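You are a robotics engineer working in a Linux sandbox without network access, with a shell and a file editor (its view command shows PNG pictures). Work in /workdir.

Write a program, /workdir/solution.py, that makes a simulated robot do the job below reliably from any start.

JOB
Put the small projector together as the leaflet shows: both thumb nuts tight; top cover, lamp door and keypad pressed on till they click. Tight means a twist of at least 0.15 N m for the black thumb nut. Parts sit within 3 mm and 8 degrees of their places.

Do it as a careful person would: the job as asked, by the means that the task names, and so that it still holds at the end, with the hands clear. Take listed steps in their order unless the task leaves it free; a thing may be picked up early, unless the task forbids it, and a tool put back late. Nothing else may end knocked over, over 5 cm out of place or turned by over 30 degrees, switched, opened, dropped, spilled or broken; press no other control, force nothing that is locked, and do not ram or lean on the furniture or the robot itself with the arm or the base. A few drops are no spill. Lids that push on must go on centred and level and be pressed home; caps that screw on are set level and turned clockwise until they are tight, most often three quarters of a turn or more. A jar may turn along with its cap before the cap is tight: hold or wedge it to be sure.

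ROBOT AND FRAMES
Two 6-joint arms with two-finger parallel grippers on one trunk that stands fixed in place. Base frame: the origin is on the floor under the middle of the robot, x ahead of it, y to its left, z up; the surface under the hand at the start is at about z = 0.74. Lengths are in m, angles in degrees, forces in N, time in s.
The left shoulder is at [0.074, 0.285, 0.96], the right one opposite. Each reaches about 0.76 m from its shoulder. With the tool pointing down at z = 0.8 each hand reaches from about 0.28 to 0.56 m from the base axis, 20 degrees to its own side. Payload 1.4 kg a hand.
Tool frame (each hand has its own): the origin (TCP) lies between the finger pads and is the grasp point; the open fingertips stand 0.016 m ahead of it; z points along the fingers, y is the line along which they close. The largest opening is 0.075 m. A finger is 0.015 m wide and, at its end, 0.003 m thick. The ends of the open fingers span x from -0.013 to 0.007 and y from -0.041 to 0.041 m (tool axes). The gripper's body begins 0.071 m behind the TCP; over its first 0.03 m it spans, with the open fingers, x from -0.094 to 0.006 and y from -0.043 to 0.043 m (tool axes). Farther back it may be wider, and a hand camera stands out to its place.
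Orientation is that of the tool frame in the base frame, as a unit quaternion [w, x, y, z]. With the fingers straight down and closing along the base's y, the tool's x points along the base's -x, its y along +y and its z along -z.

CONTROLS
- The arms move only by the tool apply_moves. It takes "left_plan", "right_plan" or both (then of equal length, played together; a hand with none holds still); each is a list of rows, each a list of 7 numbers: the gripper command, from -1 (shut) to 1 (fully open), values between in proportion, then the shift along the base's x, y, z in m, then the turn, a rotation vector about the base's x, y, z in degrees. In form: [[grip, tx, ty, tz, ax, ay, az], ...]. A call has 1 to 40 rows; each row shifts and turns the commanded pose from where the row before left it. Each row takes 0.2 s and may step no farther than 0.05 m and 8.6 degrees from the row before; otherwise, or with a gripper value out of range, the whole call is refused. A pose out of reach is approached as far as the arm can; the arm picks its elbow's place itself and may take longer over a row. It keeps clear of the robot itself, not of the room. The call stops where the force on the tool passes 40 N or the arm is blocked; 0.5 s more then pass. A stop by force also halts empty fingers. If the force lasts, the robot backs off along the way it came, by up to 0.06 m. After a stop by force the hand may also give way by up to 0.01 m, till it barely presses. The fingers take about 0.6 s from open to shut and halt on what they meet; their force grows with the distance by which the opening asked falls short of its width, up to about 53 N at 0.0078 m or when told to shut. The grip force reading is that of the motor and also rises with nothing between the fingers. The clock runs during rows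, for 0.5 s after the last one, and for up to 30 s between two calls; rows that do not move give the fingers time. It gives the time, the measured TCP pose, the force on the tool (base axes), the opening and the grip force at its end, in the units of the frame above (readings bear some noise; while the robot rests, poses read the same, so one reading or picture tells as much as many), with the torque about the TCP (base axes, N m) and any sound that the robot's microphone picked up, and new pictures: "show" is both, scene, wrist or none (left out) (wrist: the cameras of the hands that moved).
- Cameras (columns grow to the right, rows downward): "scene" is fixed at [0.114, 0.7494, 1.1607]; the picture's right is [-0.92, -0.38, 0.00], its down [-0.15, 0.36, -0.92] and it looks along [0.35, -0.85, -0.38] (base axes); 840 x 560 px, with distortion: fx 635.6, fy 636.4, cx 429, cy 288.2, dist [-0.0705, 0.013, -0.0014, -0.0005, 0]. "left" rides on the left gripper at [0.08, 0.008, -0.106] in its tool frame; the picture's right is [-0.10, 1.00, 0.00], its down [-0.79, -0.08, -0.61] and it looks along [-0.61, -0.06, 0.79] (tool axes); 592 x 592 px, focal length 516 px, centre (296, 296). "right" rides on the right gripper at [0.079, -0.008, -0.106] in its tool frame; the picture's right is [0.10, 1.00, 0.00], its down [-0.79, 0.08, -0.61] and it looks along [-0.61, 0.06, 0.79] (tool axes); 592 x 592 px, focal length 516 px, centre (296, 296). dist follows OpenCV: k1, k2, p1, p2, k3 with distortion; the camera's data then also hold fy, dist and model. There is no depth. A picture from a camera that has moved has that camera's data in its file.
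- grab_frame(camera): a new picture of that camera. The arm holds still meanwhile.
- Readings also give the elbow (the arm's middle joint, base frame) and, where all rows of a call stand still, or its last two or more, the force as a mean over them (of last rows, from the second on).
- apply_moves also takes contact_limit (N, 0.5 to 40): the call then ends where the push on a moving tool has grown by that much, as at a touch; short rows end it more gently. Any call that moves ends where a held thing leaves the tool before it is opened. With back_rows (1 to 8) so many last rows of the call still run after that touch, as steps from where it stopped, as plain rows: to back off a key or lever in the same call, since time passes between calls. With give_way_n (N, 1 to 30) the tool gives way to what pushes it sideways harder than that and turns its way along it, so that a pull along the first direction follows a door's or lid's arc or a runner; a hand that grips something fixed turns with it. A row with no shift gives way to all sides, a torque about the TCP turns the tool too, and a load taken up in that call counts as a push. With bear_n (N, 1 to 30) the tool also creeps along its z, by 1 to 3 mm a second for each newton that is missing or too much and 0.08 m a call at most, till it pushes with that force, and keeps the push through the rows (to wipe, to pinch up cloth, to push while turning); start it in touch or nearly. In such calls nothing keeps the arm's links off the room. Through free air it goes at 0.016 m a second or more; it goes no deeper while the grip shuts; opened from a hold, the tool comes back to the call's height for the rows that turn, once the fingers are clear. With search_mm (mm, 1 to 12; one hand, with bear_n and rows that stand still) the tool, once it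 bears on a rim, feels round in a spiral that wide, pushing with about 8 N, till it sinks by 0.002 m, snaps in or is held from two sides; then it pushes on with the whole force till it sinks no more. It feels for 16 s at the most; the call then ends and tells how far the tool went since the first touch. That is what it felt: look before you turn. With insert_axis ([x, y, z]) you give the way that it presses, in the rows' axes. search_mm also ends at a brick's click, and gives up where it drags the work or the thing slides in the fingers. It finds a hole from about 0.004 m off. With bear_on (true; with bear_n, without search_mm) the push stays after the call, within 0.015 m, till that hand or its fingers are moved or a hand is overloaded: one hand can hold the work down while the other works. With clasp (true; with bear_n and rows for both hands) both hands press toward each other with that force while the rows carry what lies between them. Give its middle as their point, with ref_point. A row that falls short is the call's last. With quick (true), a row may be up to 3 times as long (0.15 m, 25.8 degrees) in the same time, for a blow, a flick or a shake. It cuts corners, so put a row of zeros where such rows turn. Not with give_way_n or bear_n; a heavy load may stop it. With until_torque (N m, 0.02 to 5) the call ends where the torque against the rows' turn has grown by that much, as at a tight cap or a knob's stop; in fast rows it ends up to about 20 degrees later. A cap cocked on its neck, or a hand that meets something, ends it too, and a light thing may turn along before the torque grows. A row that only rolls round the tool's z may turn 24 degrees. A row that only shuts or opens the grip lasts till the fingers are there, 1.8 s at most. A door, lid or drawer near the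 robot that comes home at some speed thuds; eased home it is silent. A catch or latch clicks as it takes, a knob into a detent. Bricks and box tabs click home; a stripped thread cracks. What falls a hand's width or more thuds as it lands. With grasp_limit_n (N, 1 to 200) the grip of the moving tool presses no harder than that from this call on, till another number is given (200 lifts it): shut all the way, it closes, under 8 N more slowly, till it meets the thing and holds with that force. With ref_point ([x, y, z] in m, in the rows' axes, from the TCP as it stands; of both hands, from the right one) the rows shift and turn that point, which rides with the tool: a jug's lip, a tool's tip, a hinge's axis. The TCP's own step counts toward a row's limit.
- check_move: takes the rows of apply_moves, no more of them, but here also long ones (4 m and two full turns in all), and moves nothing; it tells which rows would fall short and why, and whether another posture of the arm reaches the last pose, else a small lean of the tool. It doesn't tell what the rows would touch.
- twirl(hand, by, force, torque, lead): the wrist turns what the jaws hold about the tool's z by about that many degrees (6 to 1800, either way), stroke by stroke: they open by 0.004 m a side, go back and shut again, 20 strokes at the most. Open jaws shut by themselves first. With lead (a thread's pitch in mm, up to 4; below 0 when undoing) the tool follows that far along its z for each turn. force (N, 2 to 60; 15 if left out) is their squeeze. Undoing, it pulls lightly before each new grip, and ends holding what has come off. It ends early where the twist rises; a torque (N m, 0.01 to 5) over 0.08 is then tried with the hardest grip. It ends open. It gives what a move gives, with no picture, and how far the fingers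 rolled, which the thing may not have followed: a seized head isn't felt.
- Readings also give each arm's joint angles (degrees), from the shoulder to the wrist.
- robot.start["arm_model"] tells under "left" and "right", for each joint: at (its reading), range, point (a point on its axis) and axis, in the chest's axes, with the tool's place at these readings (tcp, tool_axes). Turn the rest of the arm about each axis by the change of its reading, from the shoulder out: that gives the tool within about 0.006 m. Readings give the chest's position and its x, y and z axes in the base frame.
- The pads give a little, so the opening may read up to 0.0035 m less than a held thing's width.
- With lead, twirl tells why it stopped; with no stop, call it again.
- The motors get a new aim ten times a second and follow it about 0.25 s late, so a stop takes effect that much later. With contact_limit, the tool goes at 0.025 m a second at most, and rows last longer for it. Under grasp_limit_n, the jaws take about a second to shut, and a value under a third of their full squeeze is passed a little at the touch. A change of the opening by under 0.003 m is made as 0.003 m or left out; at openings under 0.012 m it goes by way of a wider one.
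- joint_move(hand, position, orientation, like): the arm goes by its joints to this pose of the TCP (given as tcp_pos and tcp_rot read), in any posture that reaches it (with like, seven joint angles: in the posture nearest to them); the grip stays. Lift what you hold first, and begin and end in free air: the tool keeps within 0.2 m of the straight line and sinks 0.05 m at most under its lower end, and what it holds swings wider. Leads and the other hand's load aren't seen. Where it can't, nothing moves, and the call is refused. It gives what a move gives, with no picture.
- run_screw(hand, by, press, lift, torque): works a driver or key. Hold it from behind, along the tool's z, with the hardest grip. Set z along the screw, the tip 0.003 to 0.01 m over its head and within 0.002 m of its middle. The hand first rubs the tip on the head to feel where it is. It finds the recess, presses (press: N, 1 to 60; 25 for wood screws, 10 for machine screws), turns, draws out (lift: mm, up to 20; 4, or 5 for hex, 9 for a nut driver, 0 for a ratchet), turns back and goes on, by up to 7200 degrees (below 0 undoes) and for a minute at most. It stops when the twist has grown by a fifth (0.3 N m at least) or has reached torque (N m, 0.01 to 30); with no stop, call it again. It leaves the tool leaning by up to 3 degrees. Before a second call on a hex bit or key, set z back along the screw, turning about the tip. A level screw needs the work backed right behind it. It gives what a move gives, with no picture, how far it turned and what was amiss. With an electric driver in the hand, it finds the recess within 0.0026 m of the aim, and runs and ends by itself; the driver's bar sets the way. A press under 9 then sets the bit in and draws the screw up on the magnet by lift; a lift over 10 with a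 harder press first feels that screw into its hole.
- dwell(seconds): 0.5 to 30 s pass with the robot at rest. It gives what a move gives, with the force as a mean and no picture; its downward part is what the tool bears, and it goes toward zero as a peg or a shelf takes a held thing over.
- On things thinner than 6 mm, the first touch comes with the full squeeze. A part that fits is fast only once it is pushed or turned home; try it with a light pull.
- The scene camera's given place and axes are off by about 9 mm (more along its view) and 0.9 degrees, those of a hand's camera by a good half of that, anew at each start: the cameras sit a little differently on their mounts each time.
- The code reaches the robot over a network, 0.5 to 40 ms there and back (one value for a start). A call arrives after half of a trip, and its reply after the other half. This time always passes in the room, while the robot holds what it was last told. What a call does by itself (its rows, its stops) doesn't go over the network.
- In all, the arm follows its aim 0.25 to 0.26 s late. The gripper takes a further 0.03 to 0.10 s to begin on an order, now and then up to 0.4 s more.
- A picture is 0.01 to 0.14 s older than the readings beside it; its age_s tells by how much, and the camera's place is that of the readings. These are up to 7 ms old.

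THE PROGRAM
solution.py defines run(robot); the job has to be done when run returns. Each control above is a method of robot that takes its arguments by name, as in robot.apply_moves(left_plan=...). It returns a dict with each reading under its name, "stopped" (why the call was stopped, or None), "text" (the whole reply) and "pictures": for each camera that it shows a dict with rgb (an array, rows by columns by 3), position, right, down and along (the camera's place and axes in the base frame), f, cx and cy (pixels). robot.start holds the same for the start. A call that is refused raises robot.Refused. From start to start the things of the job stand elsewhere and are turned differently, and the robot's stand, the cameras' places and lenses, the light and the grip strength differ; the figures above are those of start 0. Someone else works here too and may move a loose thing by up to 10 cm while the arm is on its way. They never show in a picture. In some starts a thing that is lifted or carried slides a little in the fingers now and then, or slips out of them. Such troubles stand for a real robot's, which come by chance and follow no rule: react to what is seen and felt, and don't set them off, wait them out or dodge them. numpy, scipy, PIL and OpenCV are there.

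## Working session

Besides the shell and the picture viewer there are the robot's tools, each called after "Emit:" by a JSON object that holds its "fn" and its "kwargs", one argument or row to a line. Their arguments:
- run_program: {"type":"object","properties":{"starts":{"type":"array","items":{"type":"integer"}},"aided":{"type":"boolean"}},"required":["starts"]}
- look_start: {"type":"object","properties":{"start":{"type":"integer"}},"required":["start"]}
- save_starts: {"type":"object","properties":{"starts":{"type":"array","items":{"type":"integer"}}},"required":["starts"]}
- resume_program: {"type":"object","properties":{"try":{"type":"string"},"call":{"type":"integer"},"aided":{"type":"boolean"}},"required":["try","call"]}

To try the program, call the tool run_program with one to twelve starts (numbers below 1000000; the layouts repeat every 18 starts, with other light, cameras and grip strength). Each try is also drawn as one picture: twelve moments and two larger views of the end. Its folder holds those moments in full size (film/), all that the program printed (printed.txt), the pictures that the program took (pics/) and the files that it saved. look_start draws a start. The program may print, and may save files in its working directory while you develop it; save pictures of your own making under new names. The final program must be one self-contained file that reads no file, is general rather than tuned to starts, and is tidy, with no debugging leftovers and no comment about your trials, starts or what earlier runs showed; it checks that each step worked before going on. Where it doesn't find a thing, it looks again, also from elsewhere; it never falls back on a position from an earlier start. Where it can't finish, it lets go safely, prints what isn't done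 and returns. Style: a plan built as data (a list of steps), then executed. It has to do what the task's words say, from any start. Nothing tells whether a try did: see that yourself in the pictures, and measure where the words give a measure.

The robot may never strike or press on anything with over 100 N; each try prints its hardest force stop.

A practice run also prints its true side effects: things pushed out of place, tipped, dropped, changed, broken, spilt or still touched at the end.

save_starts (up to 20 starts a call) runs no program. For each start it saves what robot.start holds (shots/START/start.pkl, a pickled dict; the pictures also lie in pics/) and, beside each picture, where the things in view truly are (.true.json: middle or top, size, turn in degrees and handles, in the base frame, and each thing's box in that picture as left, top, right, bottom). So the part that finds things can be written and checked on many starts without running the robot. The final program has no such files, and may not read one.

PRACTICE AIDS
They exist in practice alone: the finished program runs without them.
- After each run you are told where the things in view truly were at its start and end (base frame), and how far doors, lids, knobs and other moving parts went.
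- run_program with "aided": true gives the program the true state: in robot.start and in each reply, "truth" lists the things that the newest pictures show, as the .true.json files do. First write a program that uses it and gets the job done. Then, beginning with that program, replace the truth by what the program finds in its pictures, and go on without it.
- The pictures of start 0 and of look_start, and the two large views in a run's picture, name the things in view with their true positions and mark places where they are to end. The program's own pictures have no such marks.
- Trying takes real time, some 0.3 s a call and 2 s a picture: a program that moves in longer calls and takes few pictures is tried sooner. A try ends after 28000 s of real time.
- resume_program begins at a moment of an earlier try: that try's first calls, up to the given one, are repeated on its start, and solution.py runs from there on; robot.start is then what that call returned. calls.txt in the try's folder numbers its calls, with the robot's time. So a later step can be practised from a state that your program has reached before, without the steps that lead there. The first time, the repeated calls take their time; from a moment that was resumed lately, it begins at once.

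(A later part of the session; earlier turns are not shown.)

```bash
cd /workdir && cat src/j_job.py
```

```text
# ---------------------------------------------------------------- the job

SQUEEZE = {"case": 50, "cover": 50, "keypad": 45, "door": 45}
ON_BENCH = np.array([1, 1, 0.2, 0.2, 0.2, 1])
LET_GO = np.array([1.2, 1.2, 2, 2, 2, 1.5])
STIFF, TIGHT, PITCH = 0.12, 0.25, 0.0008
OFFSETS = [(0, 0), (0, 0), (1.1, 0), (-1.1, 0), (0, 1), (0, -1), (2, 0), (-2, 0)]
SEATED = np.array([0.3, 0.3, 0.3, 0.3, 0.3, 0.6])


class Job(Scout):
    """What the robot can do with the things on its bench."""

    def __init__(self, robot):
        super().__init__(robot)
        self.shunned, self.case_goal = [], None

    # ---- handling

    def pick(self, arm, thing, grip, start):
        """Takes a thing, whose pose the grip sees as start, and lifts it."""
        self.use(arm)
        self.world.put_turned(thing, start)
        goal = lambda: thing.T @ grip.G
        arm.grip = FULL_OPENING
        arm.travel(arm.above(goal(), FULL_OPENING, 0.016))
        self.world.loosen(thing, ON_BENCH * (1, 1, 0, 0, 0, 1))
        if not self.see(arm, thing):
            self.shunned.append(goal())
            raise Lost(thing)
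        spare = grip.clearance(arm.relief(thing), thing.T)
        if not spare or not np.isfinite(strain(arm, goal())):
            raise Trouble(f"no room to grip the {thing.kind.title}")
        arm.grip = grip.opening(max(TIGHT_ROOM, (TIGHT_ROOM + spare / 1000) / 2))
        reach = carry(thing.T, thing.shape.corners)[:, 2].max() - carry(goal(), FINGERTIP)[2]
        arm.settle(raised(goal(), min(reach, 0.016) + 0.008), 1.0, 4)
        arm.descend(goal())
        arm.set_grip(0.0, grasp_limit_n=SQUEEZE.get(thing.sort, 30))
        if abs(arm.opening - grip.width + 0.0008) > min(0.004, grip.width * 0.6):
            self.shunned.append(goal())
            raise Trouble(f"the fingers missed the {thing.kind.title}")
        moved = inv(arm.T) @ thing.T @ grip.G
        between = pose((moved[0, 3], 0, moved[2, 3]), ry(turn_of(moved)[1]))
        self.world.put(thing, arm.T @ between @ inv(grip.G), (1.2, 0.5, 1.2, 0.6, 0.8, 0.6), arm.eye)
        arm.held, arm.hold, thing.fitted = thing, grip, False
        arm.go(arm.above(arm.T, spare=0.012 + 0.016 * (thing.sort in LARGE)), pace=0.4)

    def check_hold(self, arm):
        if arm.opening < 0.0012:
            raise Lost(arm.held)

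    def holding(self, thing):
        return next((arm for arm in self.arms.values() if arm.held is thing), None)

    def let_go(self, arm, T, spreads, host=None):
        """Opens as far as there is room, rises, and looks at the thing, which is taken to be at T."""
        thing, grip = arm.held, Grip(inv(arm.held.local), arm.opening + 0.0005)
        spare = grip.clearance(arm.relief(), T)
        arm.set_grip(grip.opening(TIGHT_ROOM + max(0, spare - 2) / 2000))
        self.world.put(thing, T, spreads, host)
        arm.held = None
        self.withdraw(arm)
        return self.see(arm, thing)

    def withdraw(self, arm):
        """Straight up out of the work, and only then wide open."""
        arm.go(arm.above(arm.T, FULL_OPENING, 0.012), pace=0.4)
        arm.set_grip(FULL_OPENING)

    def set_down(self, arm, T):
        thing = arm.held
        goal = lambda height: raised(T, height) @ inv(thing.local)
        arm.travel(arm.above(goal(0), spare=0.02))
        self.check_hold(arm)
        self.see(arm)
        arm.settle(goal(0.012), 3.0, 3)
        arm.descend(goal(-0.0005), 0.1)
        at = thing.T
        if not self.let_go(arm, flat(*at[:2, 3], BENCH, yaw_of(at)), ON_BENCH * (2, 2, 1, 1, 1, 2)):
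            raise Lost(thing)

    def put_away(self, arm):
        """Sets what an arm holds on a free spot nearby."""
        thing = arm.held
        self.use(arm)
        room = self.bench.room([(t.shape, t.T) for t in self.world.known(thing)])
        spots, margins = spots_for(thing.sort, room, self.bench)
        costs = bench_cost(arm, spots @ inv(thing.local)) + 5 * np.linalg.norm(spots[..., :3, 3] - arm.T[:3, 3], axis=-1)
        costs += np.where(margins > 0.008, 0.05 / np.maximum(margins, 0.008), np.inf)
        if not np.isfinite(costs.min(initial=np.inf)):
            raise Trouble(f"there is no room for the {thing.kind.title}")
        self.set_down(arm, spots[np.unravel_index(costs.argmin(), costs.shape)])

    def stir(self, arm, T, radius):
        """Bears lightly on a rim and moves in a widening spiral, so that what is held can drop in."""
        turns = np.arange(1, 25) / 8
        path = [shifted(T, rz(360 * t)[:, 0] * radius * (1 + t) / 4) for t in turns] + [T]
        arm.move([arm.aim_for(P, 2.5) for P in path], pace=0.2)

    def feel_in(self, arm, goal, S):
        """Lowers the held part past the rim that guides it; if it stays on the rim, learns from that."""
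        thing, world = arm.held, self.world
        seat, host = SEATS[thing.name], world[SEATS[thing.name].host]
        first = max(seat.depth, seat.entry - 0.005)
        below_rim = lambda: (goal(seat.entry) - arm.T)[2, 3] > 0.0038 and length((goal(0) - arm.T)[:2, 3]) < 0.0045
        arm.heard = ""
        arm.move([arm.aim_for(goal(seat.entry)), arm.aim_for(goal(first), 3)], pace=0.08)
        if not below_rim() or seat.shallow:
            self.stir(arm, goal(first), 0.006)
        if thing.sort == "cover":
            return True
        if seat.host == "cover":
            thing.fast = arm.push(goal(0))
            if thing.fast:
                return True
        elif below_rim() and not seat.shallow:
            arm.move([arm.aim_for(goal(seat.depth), 3)], pace=0.1)
            return True
        world.flex(arm.eye)
        world.loosen(world["case"], ON_BENCH * (1, 1, 0, 0, 0, 0.5))
        if self.see(arm, thing, host) and thing.sort == "nut" and world.could_be_at(thing, host, raised(S, seat.depth)):
            return True
        if seat.host == "case":
            world.touches(thing, host, raised(S, seat.entry))
        return False

    def peek(self, arm, T):
        """A pose beside T from which the camera sees as much as it can of the case past what is held."""
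        view, case = copy.copy(self.view), self.world["case"]

        def seen(P):
            view.camera, view.fingers = P @ inv(arm.eye.fingers), [(view.mask, P)]
            return Outline(view, case.shape, case.T, [(arm.held.shape, P @ arm.held.local)]).trust.sum()

        beside = [arm.above(shifted(T, rz(angle)[:, 0] * far)) for angle in range(0, 360, 30) for far in (0.03, 0.06)]
        return max([T] + [P for P in beside if strain(arm, P) < 4], key=seen)

    def line_up(self, arm, S):
        """Brings the held part over its place; returns the tool's pose as a function of the part's height."""
        thing = arm.held
        seat = SEATS[thing.name]
        host, case = self.world[seat.host], self.world["case"]
        goal = lambda height: raised(host.T @ S, height) @ inv(thing.local)
        over = arm.above(goal(seat.entry), spare=0.014)
        arm.travel(self.peek(arm, over) if thing.sort == "cover" else over)
        self.check_hold(arm)
        self.world.loosen(case, ON_BENCH * (0.5, 0.5, 0, 0, 0, 0.3))
        if not self.see(arm, host):
            raise Lost(case)
        if thing.sort == "cover":
            arm.go(over, pace=0.4)
        arm.settle(goal(seat.entry + 0.006), 0.9, 3)
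        self.see(arm)
        return goal

    def insert(self, arm, S):
        """Puts the held part into its place, which is S on its host, and lets go."""
        thing, world = arm.held, self.world
        seat = SEATS[thing.name]
        host, goal = world[seat.host], self.line_up(arm, S)
        for offset in OFFSETS:
            aside = lambda height: goal(height) @ flat(*np.r_[offset, 0] / 1000)
            arm.settle(aside(seat.entry + 0.004), 0.35, 7)
            if self.feel_in(arm, aside, S):
                break
            arm.go(raised(arm.T, 0.007 + max(0.0, (goal(seat.entry) - arm.T)[2, 3])), pace=0.1)
            self.check_hold(arm)
            self.see(arm)
        else:
            raise Trouble(f"the {thing.kind.title} does not go in")
        if thing.sort == "nut":
            G = inv(thing.local)
            at = lambda angle: raised(host.T @ S @ flat(0, 0, 0, -angle), seat.depth) @ G
            S = S @ flat(0, 0, 0, -self.stroke(arm, at, swing_of(arm, at(0))[1])[0])
            goal = lambda height: raised(host.T @ S, height) @ G
        arm.go(goal(max(seat.depth, (arm.T - goal(0))[2, 3])))
        world.loosen(world["case"], ON_BENCH * (1, 1, 0, 0, 0, 0.5))
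        rest = raised(S, seat.depth * seat.shallow)
        if not self.let_go(arm, host.T @ rest, LET_GO * (1 + (thing.sort == "cover")), host) and not thing.fast:
            raise Lost(thing)
        thing.fitted = thing.fast or self.is_seated(thing, rest)
        if thing.fitted and thing.sort != "cover":
            world.put(thing, host.T @ rest, SEATED, host)
            world["case"].shape = Shape(case_solids(min(12, sum(t.fitted for t in world.known()))))

    def stroke(self, arm, at, span):
        """Turns a nut clockwise, bearing down so that the case stays put; tells how far, and whether it was stopped."""
        path = [arm.aim_for(at(angle), 6) for angle in np.linspace(0, span, int(span / 14) + 2)]
        stopped = arm.play([0.0] + path, pace=2, until_torque=STIFF, grasp_limit_n=21) is not None
        if abs(arm.opening - 0.0215) > 0.003:
            raise Trouble("the fingers lost the thumb nut")
        return wrap(yaw_of(at(0) @ inv(arm.T)) - 120) + 120, stopped

    def snug_up(self, arm, at, angles, idle):
        """Turns on in small steps with a firm grip; tells whether the twist came to be as much above idle as is due."""
        arm.set_grip(0.0, grasp_limit_n=36)
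        for angle in angles:
            arm.move([arm.aim_for(at(angle), 8)])
            if arm.torque > idle + TIGHT:
                return True
        return False

    def is_seated(self, thing, rest):
        """Whether a part is seen in its place; the cover need only be near enough for its posts to guide it."""
        middle, leeway = flat(*thing.kind.middle), 2 if thing.sort == "cover" else 1
        off = min((twist(thing.local @ middle, S @ middle) for S in copies(thing.sort, rest)), key=lambda off: abs(off[5]))
        return (length(off[:2]) < 2 * leeway and off[2] < 2 * leeway ** 2 and length(off[3:5]) < 3 + leeway
                and (abs(off[5]) < 4 or thing.kind.symmetry == ROUND))

    def recover(self, lost=None):
        """After trouble: rises with what is held, or lets go of what is not, so that the work can go on."""
        arm = self.working
        if arm is not None and arm.held is not None and (arm.opening < 0.0012 or arm.grip > 0):
            lost, arm.held = arm.held, None
        if lost is not None:
            lost.forget()
        if arm is None:
            return
        if arm.held is not None:
            arm.go(arm.above(arm.T, spare=0.015), pace=0.3)
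            return
        if arm.grip == 0:
            arm.set_grip(max(0.0125, arm.opening + 2 * TIGHT_ROOM))
        self.withdraw(arm)

    # ---- the steps of the plan

    def hop(self, thing, goals, final, reserved=()):
        """Takes a thing up and sets it on a free spot, or holds it for a goal; returns the arm and that goal."""
        for arm in self.arms.values():
            if arm.held not in (None, thing):
                self.put_away(arm)
        if not thing.certain:
            self.find(thing)
        arm = self.holding(thing)
        if arm is None:
            arm, grip, start, _ = Route(self, thing, goals(), final, reserved).first_grip(self.shunned)
            if arm is None:
                raise Trouble(f"no grip reaches the {thing.kind.title}")
            self.pick(arm, thing, grip, start)
        self.use(arm)
        self.check_hold(arm)
        self.see(arm)
        distance, angle = gap_between(arm.hold.G, inv(thing.local))
        grip = arm.hold if distance < 0.003 + 0.004 * (thing.sort in LARGE) and angle < 5 else Grip(inv(thing.local), arm.hold.width)
        T, is_goal, _ = Route(self, thing, goals(), final, reserved).destination(arm, grip)
        if T is None:
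            self.put_away(arm)
        elif not is_goal:
            self.set_down(arm, T)
        return arm, T if is_goal else None

    def place_case(self):
        """One move toward a place of the case where the hands can work in it; tells whether it is there."""
        case = self.world["case"]
        if not case.certain:
            self.find(case)
        if self.case_goal is None:
            self.case_goal = best_case_place(self)
            if gap_between(self.case_goal, case.T)[0] < 1e-6:
                return True
        T = self.case_goal
        for thing in self.world.known(case):
            if thing.name in SEATS and thing.sort != "cover" and (self.holding(thing) or in_the_way(thing, T, 0.015)):
                self.hop(thing, lambda: copies(thing.sort, T @ SEATS[thing.name].in_case),
                         lambda arm, tools: seat_cost(arm, thing.sort, tools), seated_scene(T, thing.name))
                return False
        arm, goal = self.hop(case, lambda: T[None], bench_cost)
        if goal is not None:
            self.case_goal = None
            self.set_down(arm, goal)
        return False

    def fit(self, name):
        """One move of a part toward its place; tells whether it is there."""
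        thing, seat = self.world[name], SEATS[name]
        host = self.world[seat.host]
        if not self.world["case"].known:
            self.find(self.world["case"])
        arm, goal = self.hop(thing, lambda: copies(thing.sort, host.T @ seat.S),
                             lambda arm, tools: seat_cost(arm, thing.sort, tools))
        if goal is not None:
            self.insert(arm, min(copies(thing.sort, seat.S), key=lambda S: gap_between(host.T @ S, goal)[1]))
        return thing.fitted

    def press(self, name):
        """Presses a part home with the shut fingertips, unless it has clicked already; tells whether it has."""
        thing, seat = self.world[name], SEATS[name]
        if not (thing.fitted or self.fit(name)) or thing.fast:
            return thing.fast
        grips = [upright_grip((0, 0, thing.shape.high[2] * 1000), yaw, tilt, 0, 0) for yaw in YAWS for tilt in (0, 10, 20, 30)]
        _, arm, G = min(((strain(arm, thing.T @ grip.G) + (tilt_of(grip.G) / 15) ** 2 + 0.5 * (arm is not self.working), arm, grip.G)
                         for arm in self.arms.values() for grip in grips), key=lambda option: option[0])
        self.use(arm)
        arm.travel(arm.above(thing.T @ G, spare=0.03))
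        self.see(arm, thing)
        arm.grip = 0.0
        arm.settle(raised(thing.T @ G, 0.008), 1.5, 2)
        arm.heard = ""
        thing.fitted = thing.fast = arm.push(thing.T @ G)
        self.withdraw(arm)
        self.world.loosen(self.world["case"], ON_BENCH * (1.5, 1.5, 0, 0, 0, 1))
        if thing.fast:
            self.world.put(thing, thing.parent.T @ seat.S, SEATED, thing.parent)
        else:
            self.world.loosen(thing, LET_GO)
        self.see(arm, thing)
        return thing.fast

    def tighten(self, name):
        """Runs a thumb nut down its stud, stroke by stroke, and tightens it; tells whether it is tight."""
        nut, case, seat = self.world[name], self.world["case"], SEATS[name]
        if not (nut.fitted and case.known or self.fit(name)):
            return False
        G, options = upright_grip(GRIPS["nut"][0][:3], 0, 0, 0, 0).G, []
        for arm in self.arms.values():
            for S in copies("nut", seat.S)[::2]:
                first, last = swing_of(arm, case.T @ S @ G)
                options.append((last - first + 40 * (arm is self.working), arm, S @ flat(0, 0, 0, -first), last - first))
        _, arm, S, span = max(options, key=lambda option: option[0])
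        if span < 30:
            raise Trouble("no hand can turn at the stud")
        at = lambda angle: raised(case.T @ S @ flat(0, 0, 0, -angle), (nut.local - S)[2, 3]) @ G
        self.use(arm)
        arm.grip, idle = 0.04, [0.08]
        arm.travel(arm.above(at(0)))
        for _ in range(int(3400 / span) + 2):
            self.world.loosen(case, ON_BENCH * (1.5, 1.5, 0, 0, 0, 1))
            if not self.see(arm, case):
                raise Lost(case)
            arm.settle(at(0), 1.8, 3)
            angle, stopped = self.stroke(arm, at, span)
            if stopped or arm.torque > np.median(idle) + STIFF:
                nut.fast = self.snug_up(arm, at, np.arange(angle + 1, min(angle + 30, span + 10), 2), np.median(idle))
            else:
                idle.append(arm.torque)
            nut.local[2, 3] = max(seat.S[2, 3], nut.local[2, 3] - PITCH * angle / 360 - nut.fast)
            arm.move([arm.aim_for(at(wrap(yaw_of(at(0) @ inv(arm.T)) - 120) + 120)), 0.04])
            if nut.fast:
                self.withdraw(arm)
                return True
            arm.move([arm.aim_for(raised(at(back), 0.003)) for back in np.linspace(angle, 0, int(angle / 22) + 2)], pace=3)
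        raise Trouble("the thumb nut does not get tight")

    def stand_clear(self):
        """Sets down whatever is still held and takes both hands away from the work."""
        for arm in self.arms.values():
            if arm.held is not None:
                self.put_away(arm)
        if self.working is not None:
            self.park(self.working)
        return True
```

```bash
cd /workdir && cat src/e_map.py src/e_find.py
```

```text
# ------------------------------- where things are, and how the arms are misread

TWO_FACED = ("fan", "cover", "case")
LARGE = ("case", "cover", "holder")
HALF_TURN = flat(0, 0, 0, 180)


def lever(T, point):
    """Turns a twist about a pose's origin into the same twist about another point."""
    x, y, z = np.radians(point - T[:3, 3]) * 1000
    M = np.eye(6)
    M[:3, 3:] = [[0, z, -y], [-z, 0, x], [y, -x, 0]]
    return M


def axes_of(T):
    return np.kron(np.eye(2), T[:3, :3])


class Thing:
    """One thing of the job. It stands on the bench, or rides with a hand or another thing."""

    def __init__(self, name, kind, slot):
        self.name, self.kind, self.slot, self.shape = name, KINDS[kind], slot, KINDS[kind].shape
        self.sort, self.parent, self.local, self.last, self.fitted = kind, None, None, None, False
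        self.merit, self.facing, self.grounded, self.fast = 0.0, 0.0, True, False

    @property
    def T(self):
        return self.local if self.parent is None else self.parent.T @ self.local

    @property
    def known(self):
        return self.local is not None and (not isinstance(self.parent, Thing) or self.parent.known)

    @property
    def certain(self):
        """Whether it is known, and also which way round it stands."""
        return self.known and (self.sort not in TWO_FACED or self.facing > 0.25)

    @property
    def middle(self):
        return carry(self.T, self.kind.middle)

    def forget(self):
        self.last = self.middle if self.known else self.last
        self.parent, self.local, self.fitted, self.merit, self.facing = None, None, False, 0.0, 0.0

    def rides_with(self, other):
        return self.parent is other or isinstance(self.parent, Thing) and self.parent.rides_with(other)

    def slopes(self, size):
        """How the pose follows the map's numbers."""
        H = np.zeros((6, size))
        if self.parent is not None:
            H = lever(self.parent.T, self.T[:3, 3]) @ self.parent.slopes(size)
        H[:, self.slot] = np.eye(6) if self.parent is None else axes_of(self.parent.T)
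        return H

    def correct(self, by):
        self.local = twisted(self.local, by)


class Calibration:
    """Takes an arm's readings to the true poses of its camera and its fingers.

    The numbers are: six joint offsets, the wrist's sag, the shoulder's shift and tilt, the twist of
    the camera's mount, and a further twist that holds only near the present pose."""

    SPREADS = np.r_[2, 2, 2, 3.5, 2, 2, 1.0, 6, 6, 6, 0.4, 0.4, 5, 5, 5, 0.4, 0.4, 0.4, 0.9, 0.9, 0.9, 0.15, 0.15, 0.15]

    def __init__(self, side, mount, slot):
        self.side, self.mount, self.slot = side, mount, slot
        self.numbers = np.zeros(len(self.SPREADS))
        self.fingers = inv(mount)
        self.read = self.viewed = self.cached = None

    def camera(self, read, numbers=None):
        x = self.numbers if numbers is None else numbers
        q = joints_of(self.side, read)
        true = q + x[:6]
        true[3] += x[6] * np.hypot(read[0, 2], read[1, 2])
        root = pose(shoulder(self.side))
        base = twisted(root, np.r_[x[7:12], 0]) @ inv(root)
        mount = self.mount @ twisted(np.eye(4), x[12:18] + x[18:])
        return base @ tool_of(self.side, true) @ inv(tool_of(self.side, q)) @ read @ mount

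    def reading_for(self, T):
        """The pose that the arm reads when its fingers truly are at T."""
        read = T
        for _ in range(3):
            read = read @ inv(self.camera(read) @ self.fingers) @ T
            read = pose(read[:3, 3], turn(turn_of(read)))
        return read

    def set_reading(self, read):
        self.read, self.cached = read, None
        self.T = self.camera(read) @ self.fingers

    def slopes(self, size):
        if self.cached is None:
            steps = np.eye(len(self.numbers)) * 0.01
            moved = [self.camera(self.read, self.numbers + step) @ self.fingers for step in steps]
            self.cached = np.array([twist(T, self.T) for T in moved]).T / 0.01
        H = np.zeros((6, size))
        H[:, self.slot] = self.cached
        return H

    def correct(self, by):
        self.numbers = self.numbers + by
        self.T = self.camera(self.read) @ self.fingers


class Map:
    """A Kalman filter over the poses of all things and the calibrations of both arms."""

    def __init__(self, mounts):
        count = len(Calibration.SPREADS)
        self.eyes = {hand: Calibration(SIDES[hand], mount, slice(k * count, (k + 1) * count))
                     for k, (hand, mount) in enumerate(mounts.items())}
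        names = [(name, name) for name in KINDS if name not in ("spacer", "nut")]
        names += [(f"{kind} {k}", kind) for kind in ("spacer", "nut") for k in (1, 2)]
        self.things = {name: Thing(name, kind, slice(2 * count + 6 * k, 2 * count + 6 * k + 6))
                       for k, (name, kind) in enumerate(names)}
        self.P = np.diag(np.r_[Calibration.SPREADS, Calibration.SPREADS, np.ones(6 * len(names) + 6)] ** 2)

    def __getitem__(self, name):
        return self.things[name]

    def known(self, *without):
        return [t for t in self.things.values() if t.known and t not in without]

    def put(self, thing, T, spreads, parent=None):
        """Sets a thing's pose anew, with spreads along and about its parent's axes."""
        thing.parent, thing.local = parent, T if parent is None else inv(parent.T) @ T
        self.P[thing.slot], self.P[:, thing.slot] = 0, 0
        self.loosen(thing, np.maximum(spreads, 0.1))

    def trial(self, kind, T, spreads):
        """A thing that is only supposed, to be tried against a picture."""
        thing = Thing(kind, kind, slice(len(self.P) - 6, len(self.P)))
        self.put(thing, T, spreads)
        return thing

    def put_turned(self, thing, T):
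        """Gives a thing another of the poses in which it looks the same."""
        thing.local = thing.local @ inv(thing.T) @ T

    def loosen(self, thing, spreads):
        self.P[thing.slot, thing.slot] += np.diag(np.asarray(spreads, float) ** 2)

    def attend(self, view):
        """Makes a view the present one of its camera; what held only near the last one fades."""
        eye = view.eye
        eye.set_reading(view.read)
        if eye.viewed is not None:
            distance, angle = gap_between(eye.viewed, view.read)
            kept = 0.9 * np.exp(-distance / 0.1 - angle / 40)
            part = np.arange(eye.slot.stop - 6, eye.slot.stop)
            self.P[part] *= kept
            self.P[:, part] *= kept
            self.P[part, part] += (1 - kept ** 2) * Calibration.SPREADS[-6:] ** 2
            eye.correct(np.r_[np.zeros(len(eye.numbers) - 6), (kept - 1) * eye.numbers[-6:]])
        eye.viewed = view.read
        self.aim(view)

    def aim(self, view):
        view.camera = view.eye.T @ inv(view.eye.fingers)
        view.fingers = [(view.mask, view.eye.T)]

    def in_sight(self, view):
        """The things that may show in a view."""
        shown = []
        for thing in self.known():
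            x, y, z = carry(inv(view.camera), thing.middle)
            if max(abs(x), abs(y)) < 0.6 * z + 0.6 * length(thing.kind.size):
                shown.append(thing)
        return shown

    def others(self, view, thing):
        return [(other.shape, other.T) for other in self.in_sight(view) if other is not thing and other.sort != "leaflet"]

    def doubt(self, view, thing):
        """Slopes and covariance of a thing's pose as the view's camera would see it."""
        size = len(self.P)
        H = thing.slopes(size) - lever(view.eye.T, thing.T[:3, 3]) @ view.eye.slopes(size)
        return H, H @ self.P @ H.T + np.eye(6) * 0.03 ** 2

    def reach(self, view, thing, S):
        """How many pixels from where it is expected a thing with this covariance may show."""
        distance = max(0.1, length(thing.middle - view.camera[:3, 3]))
        spread = np.sqrt(np.diag(S)[:3].max()) / 1000 + np.radians(np.sqrt(np.diag(S)[3:].max())) * length(thing.kind.size) / 3
        return int(np.clip(3 * spread / distance * view.f, 7, 70))

    def match(self, view, thing, start=None, slack=None, others=None):
        """Fits a thing to the picture, as far from where it is expected as the doubt allows."""
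        H, S = self.doubt(view, thing)
        if slack is not None:
            S = S + (H[:, thing.slot] * np.square(slack)) @ H[:, thing.slot].T
        reach = self.reach(view, thing, S) if start is None else 14
        others = self.others(view, thing) if others is None else others
        fit = fit_pose(view, thing.shape, thing.T if start is None else start, np.linalg.inv(S), others, reach, thing.T)
        if reach > 20:
            fit = fit_pose(view, thing.shape, fit.T, np.linalg.inv(S), others, 10, thing.T)
        change = twist(fit.T, thing.T)
        fit.surprise, fit.doubt = float(change @ np.linalg.solve(S, change)), S
        return fit

    def learn(self, view, thing, fit):
        """Takes a fit into the map."""
        H, S = self.doubt(view, thing)
        pull = (fit.information + np.linalg.inv(fit.doubt)) @ twist(fit.T, thing.T)
        gain = self.P @ H.T @ np.linalg.inv(np.eye(6) + fit.information @ S)
        change = gain @ pull
        self.P -= gain @ fit.information @ H @ self.P
        self.P = (self.P + self.P.T) / 2
        self.correct(change)
        self.aim(view)
        if thing.sort in TWO_FACED and thing.parent is None and thing.facing < 1.5:
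            thing.facing += preference(view, thing.shape, thing.T, thing.T @ HALF_TURN, self.others(view, thing))
            if thing.facing < 0:
                self.put_turned(thing, thing.T @ HALF_TURN)
                thing.facing *= -1

    def measure(self, H, off, noise):
        """Learns that what the slopes H tell of, and what now is off by so much, is zero but for some noise."""
        gain = self.P @ H.T @ np.linalg.inv(H @ self.P @ H.T + np.diag(np.square(noise)))
        self.P -= gain @ H @ self.P
        self.correct(-gain @ off)

    def resting(self, kind, T):
        """The pose near T in which a thing rests flat on the bench, or on the holder."""
        rest, holder = at_rest(kind, T), self["holder"]
        on_holder = holder.known and np.all(np.abs(carry(inv(holder.T), rest[:3, 3]))[:2] < holder.shape.high[:2])
        return raised(rest, FLOOR / 1000 * (on_holder and kind not in LARGE))

    def ground(self, thing):
        """Learns that a thing rests flat on the bench or on the holder, unless it stands across the holder's edge."""
        holder, corners, level = self["holder"], carry(thing.T, thing.shape.corners), BENCH
        if thing is not holder:
            feet = carry(inv(holder.T), corners[corners[:, 2] < corners[:, 2].min() + 0.0085])
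            beyond = (np.abs(feet[:, :2]) - holder.shape.high[:2]).max(1)
            if beyond.min() < 0.002 and beyond.max() > -0.002:
                return
            level += FLOOR / 1000 * (beyond.max() < 0)
        axis = max([*thing.T[:3, :3].T, *-thing.T[:3, :3].T], key=lambda axis: axis[2])
        lean = np.degrees(np.cross((0, 0, 1), axis))
        foot = thing.T[2, 3] + ((corners - thing.T[:3, 3]) @ axis).min() * (lean_of(thing.T) > 45)
        self.measure(thing.slopes(len(self.P))[2:5], np.r_[(foot - level) * 1000, lean[:2]], (0.25, 0.2, 0.2))

    def correct(self, change):
        for item in [*self.eyes.values(), *self.known()]:
            item.correct(change[item.slot])

    def relation(self, thing, host, S):
        """How far (mm) a thing is from the pose S on its host, with the slopes and the covariance of that."""
        size = len(self.P)
        H = (thing.slopes(size) - lever(host.T, thing.T[:3, 3]) @ host.slopes(size))[:3]
        return twist(thing.T, host.T @ S)[:3], H, H @ self.P @ H.T

    def could_be_at(self, thing, host, S):
        off, _, spread = self.relation(thing, host, S)
        return off @ np.linalg.solve(spread + np.eye(3) * 0.45 ** 2, off) < 9

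    def touches(self, thing, host, S):
        """Learns that a thing is as high as the pose S on its host."""
        off, H, _ = self.relation(thing, host, S)
        self.measure(H[2:], off[2:], [0.3])

    def flex(self, eye):
        """Allows for the give of an arm that bears on something."""
        part = np.arange(eye.slot.stop - 6, eye.slot.stop - 3)
        self.P[part, part] += 1.5 ** 2

    def observe(self, view, thing, slack=None):
        """Looks for a thing where it should be, or within some slack of that, and learns from it if it is there."""
        fit = self.match(view, thing, slack=slack)
        fit.good = fit.count >= 25 and fit.surprise < 35 and fit.share >= (0.5 if slack is None else 0.6) - 0.08 * (thing.parent is not None)
        if fit.good:
            if slack is not None:
                self.loosen(thing, slack)
            self.learn(view, thing, fit)
        return fit


# ---------------------------------------------------- finding things by their looks

LYING = {"fan": (90, -90), "wheel": (90,), "filter": (90,), "speaker": (90,), "ballast": (90,), "spacer": (90,)}
INNER, RING = 96, 48


@functools.cache
def stances(kind):
    """The poses in which a thing may rest with its middle over the origin, upright first."""
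    poses = []
    for angle in (0, *LYING.get(kind, ())):
        corners = KINDS[kind].shape.corners @ rx(angle).T
        middle = (corners.min(0) + corners.max(0)) / 2
        poses.append(pose((-middle[0], -middle[1], -corners[:, 2].min() * bool(angle)), rx(angle)))
    return poses


def at_rest(kind, T):
    """The pose near T in which a thing rests flat on the bench."""
    rest = max(stances(kind), key=lambda rest: rest[2, :3] @ T[2, :3])
    moved = T @ inv(rest)
    return flat(*moved[:2, 3], BENCH, yaw_of(moved)) @ rest


def shades(rgb):
    """Colours as a brightness, two tints, and the leeway of the tints."""
    r, g, b = np.moveaxis(rgb, -1, 0)
    light = (r + g + b) / 3
    red, blue = (r - g) / (light + 40), (b - g) / (light + 40)
    return np.array([np.log(light + 25), red, blue, 0.085 + 0.35 * np.maximum(np.abs(red), np.abs(blue))])


def alike(found, due):
    """How well shades agree with those that are due."""
    off = ((found[0] - due[0]) / 0.33) ** 2 + ((found[1] - due[1]) ** 2 + (found[2] - due[2]) ** 2) / due[3] ** 2
    return 1 / (1 + off / 2) ** 2


def evenly(items, count):
    return items[np.linspace(0, len(items) - 1, count).astype(int)]


@functools.cache
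def sketches(kind, stance, elevation):
    """A thing as seen from -x at each of some yaws: the yaws, points on it and round it, and its shades."""
    shape, rest = KINDS[kind].shape, stances(kind)[stance]
    period = 180 if stance else 360 // KINDS[kind].symmetry
    yaws = np.arange(0, period, 10 if length(KINDS[kind].size) > 0.1 else 15)
    R = ry(elevation) @ np.array([[0, 0, 1], [-1, 0, 0], [0, -1, 0]])
    camera = pose(carry(rest, KINDS[kind].middle) - R[:, 2] * (0.35 + length(KINDS[kind].size)), R)
    points, colours = [], []
    for yaw in yaws:
        T = flat(0, 0, 0, yaw) @ rest
        seen = carry(inv(camera) @ T, shape.corners)
        spots = seen[:, :2] / seen[:, 2:]
        step = np.sqrt(np.ptp(spots, axis=0).prod() / 500)
        grid = np.stack(np.meshgrid(*(np.arange(a - 4 * step, b + 4 * step, step) for a, b in zip(spots.min(0), spots.max(0)))), -1)
        rays, depth = grid.reshape(-1, 2), np.full(grid[..., 0].size, 9.0)
        faces = shape.cast(inv(camera) @ T, rays, depth)
        away = cv2.distanceTransform((faces < 0).reshape(grid.shape[:2]).astype(np.uint8), cv2.DIST_L2, 3).ravel()
        inner, ring = evenly(np.flatnonzero(away == 0), INNER), evenly(np.flatnonzero((away > 1.5) & (away < 3.5)), RING)
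        nearest = np.r_[inner, inner[np.linalg.norm(rays[ring, None] - rays[inner], axis=2).argmin(1)]]
        points.append(carry(camera, np.c_[rays[np.r_[inner, ring]], np.ones(len(nearest))] * depth[nearest, None]))
        colours.append(lit(shape.colours[faces[nearest]], shape.normals[faces[nearest]] @ T[2, :3]))
    return yaws, np.moveaxis(points, -1, 0).astype(np.float32), shades(np.array(colours)).astype(np.float32)


class Finder:
    """Rates poses of things by the colours that a view has on them and round them."""

    def __init__(self, view, hidden, where):
        self.view = view
        shown = ~hidden
        shown[[0, -1]], shown[:, [0, -1]] = False, False
        self.layers = np.array([*shades(cv2.GaussianBlur(view.rgb, (0, 0), 1.3))[:3], view.bare, shown], np.float32).reshape(5, -1)
        self.seeds = (cv2.blur(view.bare, (5, 5)) < 0.6) & shown & where

    def rate(self, places, headings, points, colours):
        """Scores of sketches, given by their points and shades, at places and turned by headings."""
        c, s = (f(np.radians(headings)).astype(np.float32)[..., None] for f in (np.cos, np.sin))
        x, y, z = points
        px, py, pz = np.moveaxis((places - self.view.camera[:3, 3]).astype(np.float32)[..., None, :], -1, 0)
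        x, y, z = px + c * x - s * y, py + s * x + c * y, pz + z
        u, v, w = (a * x + b * y + d * z for a, b, d in self.view.camera[:3, :3].T.astype(np.float32))
        scale = np.float32(self.view.f) / np.maximum(w, np.float32(0.01))
        column, row = (np.clip(a * scale + np.float32(middle + 0.5), 0, size - 1).astype(np.int32)
                       for a, middle, size in zip((u, v), self.view.centre, self.view.size))
        *found, bare, shown = self.layers.take(row * self.view.size[0] + column, 1)
        agreed, n = alike(found, colours), round(x.shape[-1] * INNER / (INNER + RING))
        inner = ((0.7 * agreed + 0.3 * (1 - bare)) * shown)[..., :n].sum(-1) / (shown[..., :n].sum(-1) + 1e-3)
        ring = (np.maximum(bare, 0.7 * (1 - agreed)) * shown)[..., n:].sum(-1) / (shown[..., n:].sum(-1) + 1e-3)
        share = shown.mean(-1)
        return inner * (0.3 + 0.7 * ring) * np.clip(0.55 + 0.6 * share, 0, 1) * (share > 0.35)

    def sightings(self, kind, stance, least=0.42):
        """The likeliest poses of a thing in this stance, with their scores."""
        view, rest, size = self.view, stances(kind)[stance], KINDS[kind].size
        spacing = np.clip(size[:2].min() / 7, 0.003, 0.03)
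        every = max(2, int(spacing * view.f / 1.3 / (view.camera[2, 3] - BENCH)))
        pixels = np.argwhere(self.seeds[::every, ::every])[:, ::-1] * every
        places = view.on_level(pixels, BENCH + carry(rest, KINDS[kind].middle)[2])
        sight = places - view.camera[:3, 3]
        headings = np.degrees(np.arctan2(sight[:, 1], sight[:, 0]))
        elevations = np.rint(np.degrees(np.arctan2(-sight[:, 2], np.hypot(sight[:, 0], sight[:, 1]))) / 12).astype(int) * 12
        places[:, 2], rated = BENCH, []
        for elevation in np.unique(elevations[elevations > 0]).tolist():
            k = np.flatnonzero(elevations == elevation)
            yaws, points, colours = sketches(kind, stance, elevation)
            rough = self.rate(places[k, None], headings[k, None], points[..., 4::8], colours[..., 4::8])
            i, j = np.unravel_index(np.argsort(-rough, axis=None)[:400], rough.shape)
            scores = self.rate(places[k[i]], headings[k[i]], points[:, j], colours[:, j])
            rated += [(score, a, yaws[b], points[:, b], colours[:, b]) for score, a, b in zip(scores, k[i], j) if score > 0.8 * least]
        rated.sort(key=lambda item: -item[0])
        found = []
        while rated and len(found) < (10 if size.max() > 0.1 else 4):
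            _, k, yaw, points, colours = rated[0]
            place, heading = places[k], headings[k]
            rated = [item for item in rated if length(places[item[1]] - place) > 0.4 * size[:2].max()
                     or abs(wrap(item[2] - yaw, 360 / KINDS[kind].symmetry)) > 40]
            for step in (1, 1, 0.5, 0.5, 0.25):
                moves = (np.indices((3, 3, 3)).reshape(3, -1).T - 1) * step
                tried = place + moves * (spacing, spacing, 0), heading + moves[:, 2] * 4
                scores = self.rate(*tried, points, colours)
                place, heading = (values[scores.argmax()] for values in tried)
            found.append((float(scores.max()), flat(*place, heading + yaw) @ rest))
        return [item for item in found if item[0] > least]


def pixels_over(view, shape, T):
    """A grid of pixels over a thing, also beyond the picture, and which of them the hand leaves free."""
    spots = view.project(carry(T, shape.corners))
    step = max(1.0, np.sqrt(np.ptp(spots, axis=0).prod() / 2500))
    pixels = np.stack(np.meshgrid(*(np.arange(a, b, step) for a, b in zip(spots.min(0), spots.max(0)))), -1).reshape(-1, 2)
    column, row = np.clip(np.rint(pixels), 0, np.array(view.size) - 1).astype(int).T
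    return pixels, view.inside(pixels) & ~view.hidden[row, column], shades(view.rgb[row, column]), step


def resemblance(view, shape, T, others):
    """How well the picture has a thing's colours where it would show at T, and how much of it would show."""
    pixels, free, found, _ = pixels_over(view, shape, T)
    _, thing, _, colour = view.draw(pixels, [(shape, T), *others])
    agreed = alike(found, shades(colour))[free & (thing == 0)]
    return agreed.sum() / max(1, len(agreed)), len(agreed) / max(1, np.sum(view.draw(pixels, [(shape, T)])[1] == 0))


def stands_free(view, shape, T, others):
    """What share of a thing's surroundings in the picture is bench or holder."""
    taken = view.hidden | view.cover([(shape, T), *others], 3)
    ring = view.cover([(shape, T)], 12) & ~taken
    found = shades(view.rgb[ring])
    ground = np.maximum(view.bare[ring], alike(found, shades(np.array(HOLDER_GREY, float))))
    return (np.sum(ground > 0.4) + 1) / (len(ground) + 1)


def preference(view, shape, A, B, others):
    """How clearly the picture favours a thing's pose A over B, judged where the two would look different."""
    pixels, free, found, step = pixels_over(view, shape, A)
    (_, one, _, first), (_, other, _, second) = (view.draw(pixels, [(shape, T), *others]) for T in (A, B))
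    telling = free & (one <= 0) & (other <= 0) & (np.abs(first - second).max(1) > 45)
    return np.sum((alike(found, shades(first)) - alike(found, shades(second)))[telling]) / (telling.sum() + 120 / step ** 2)
```

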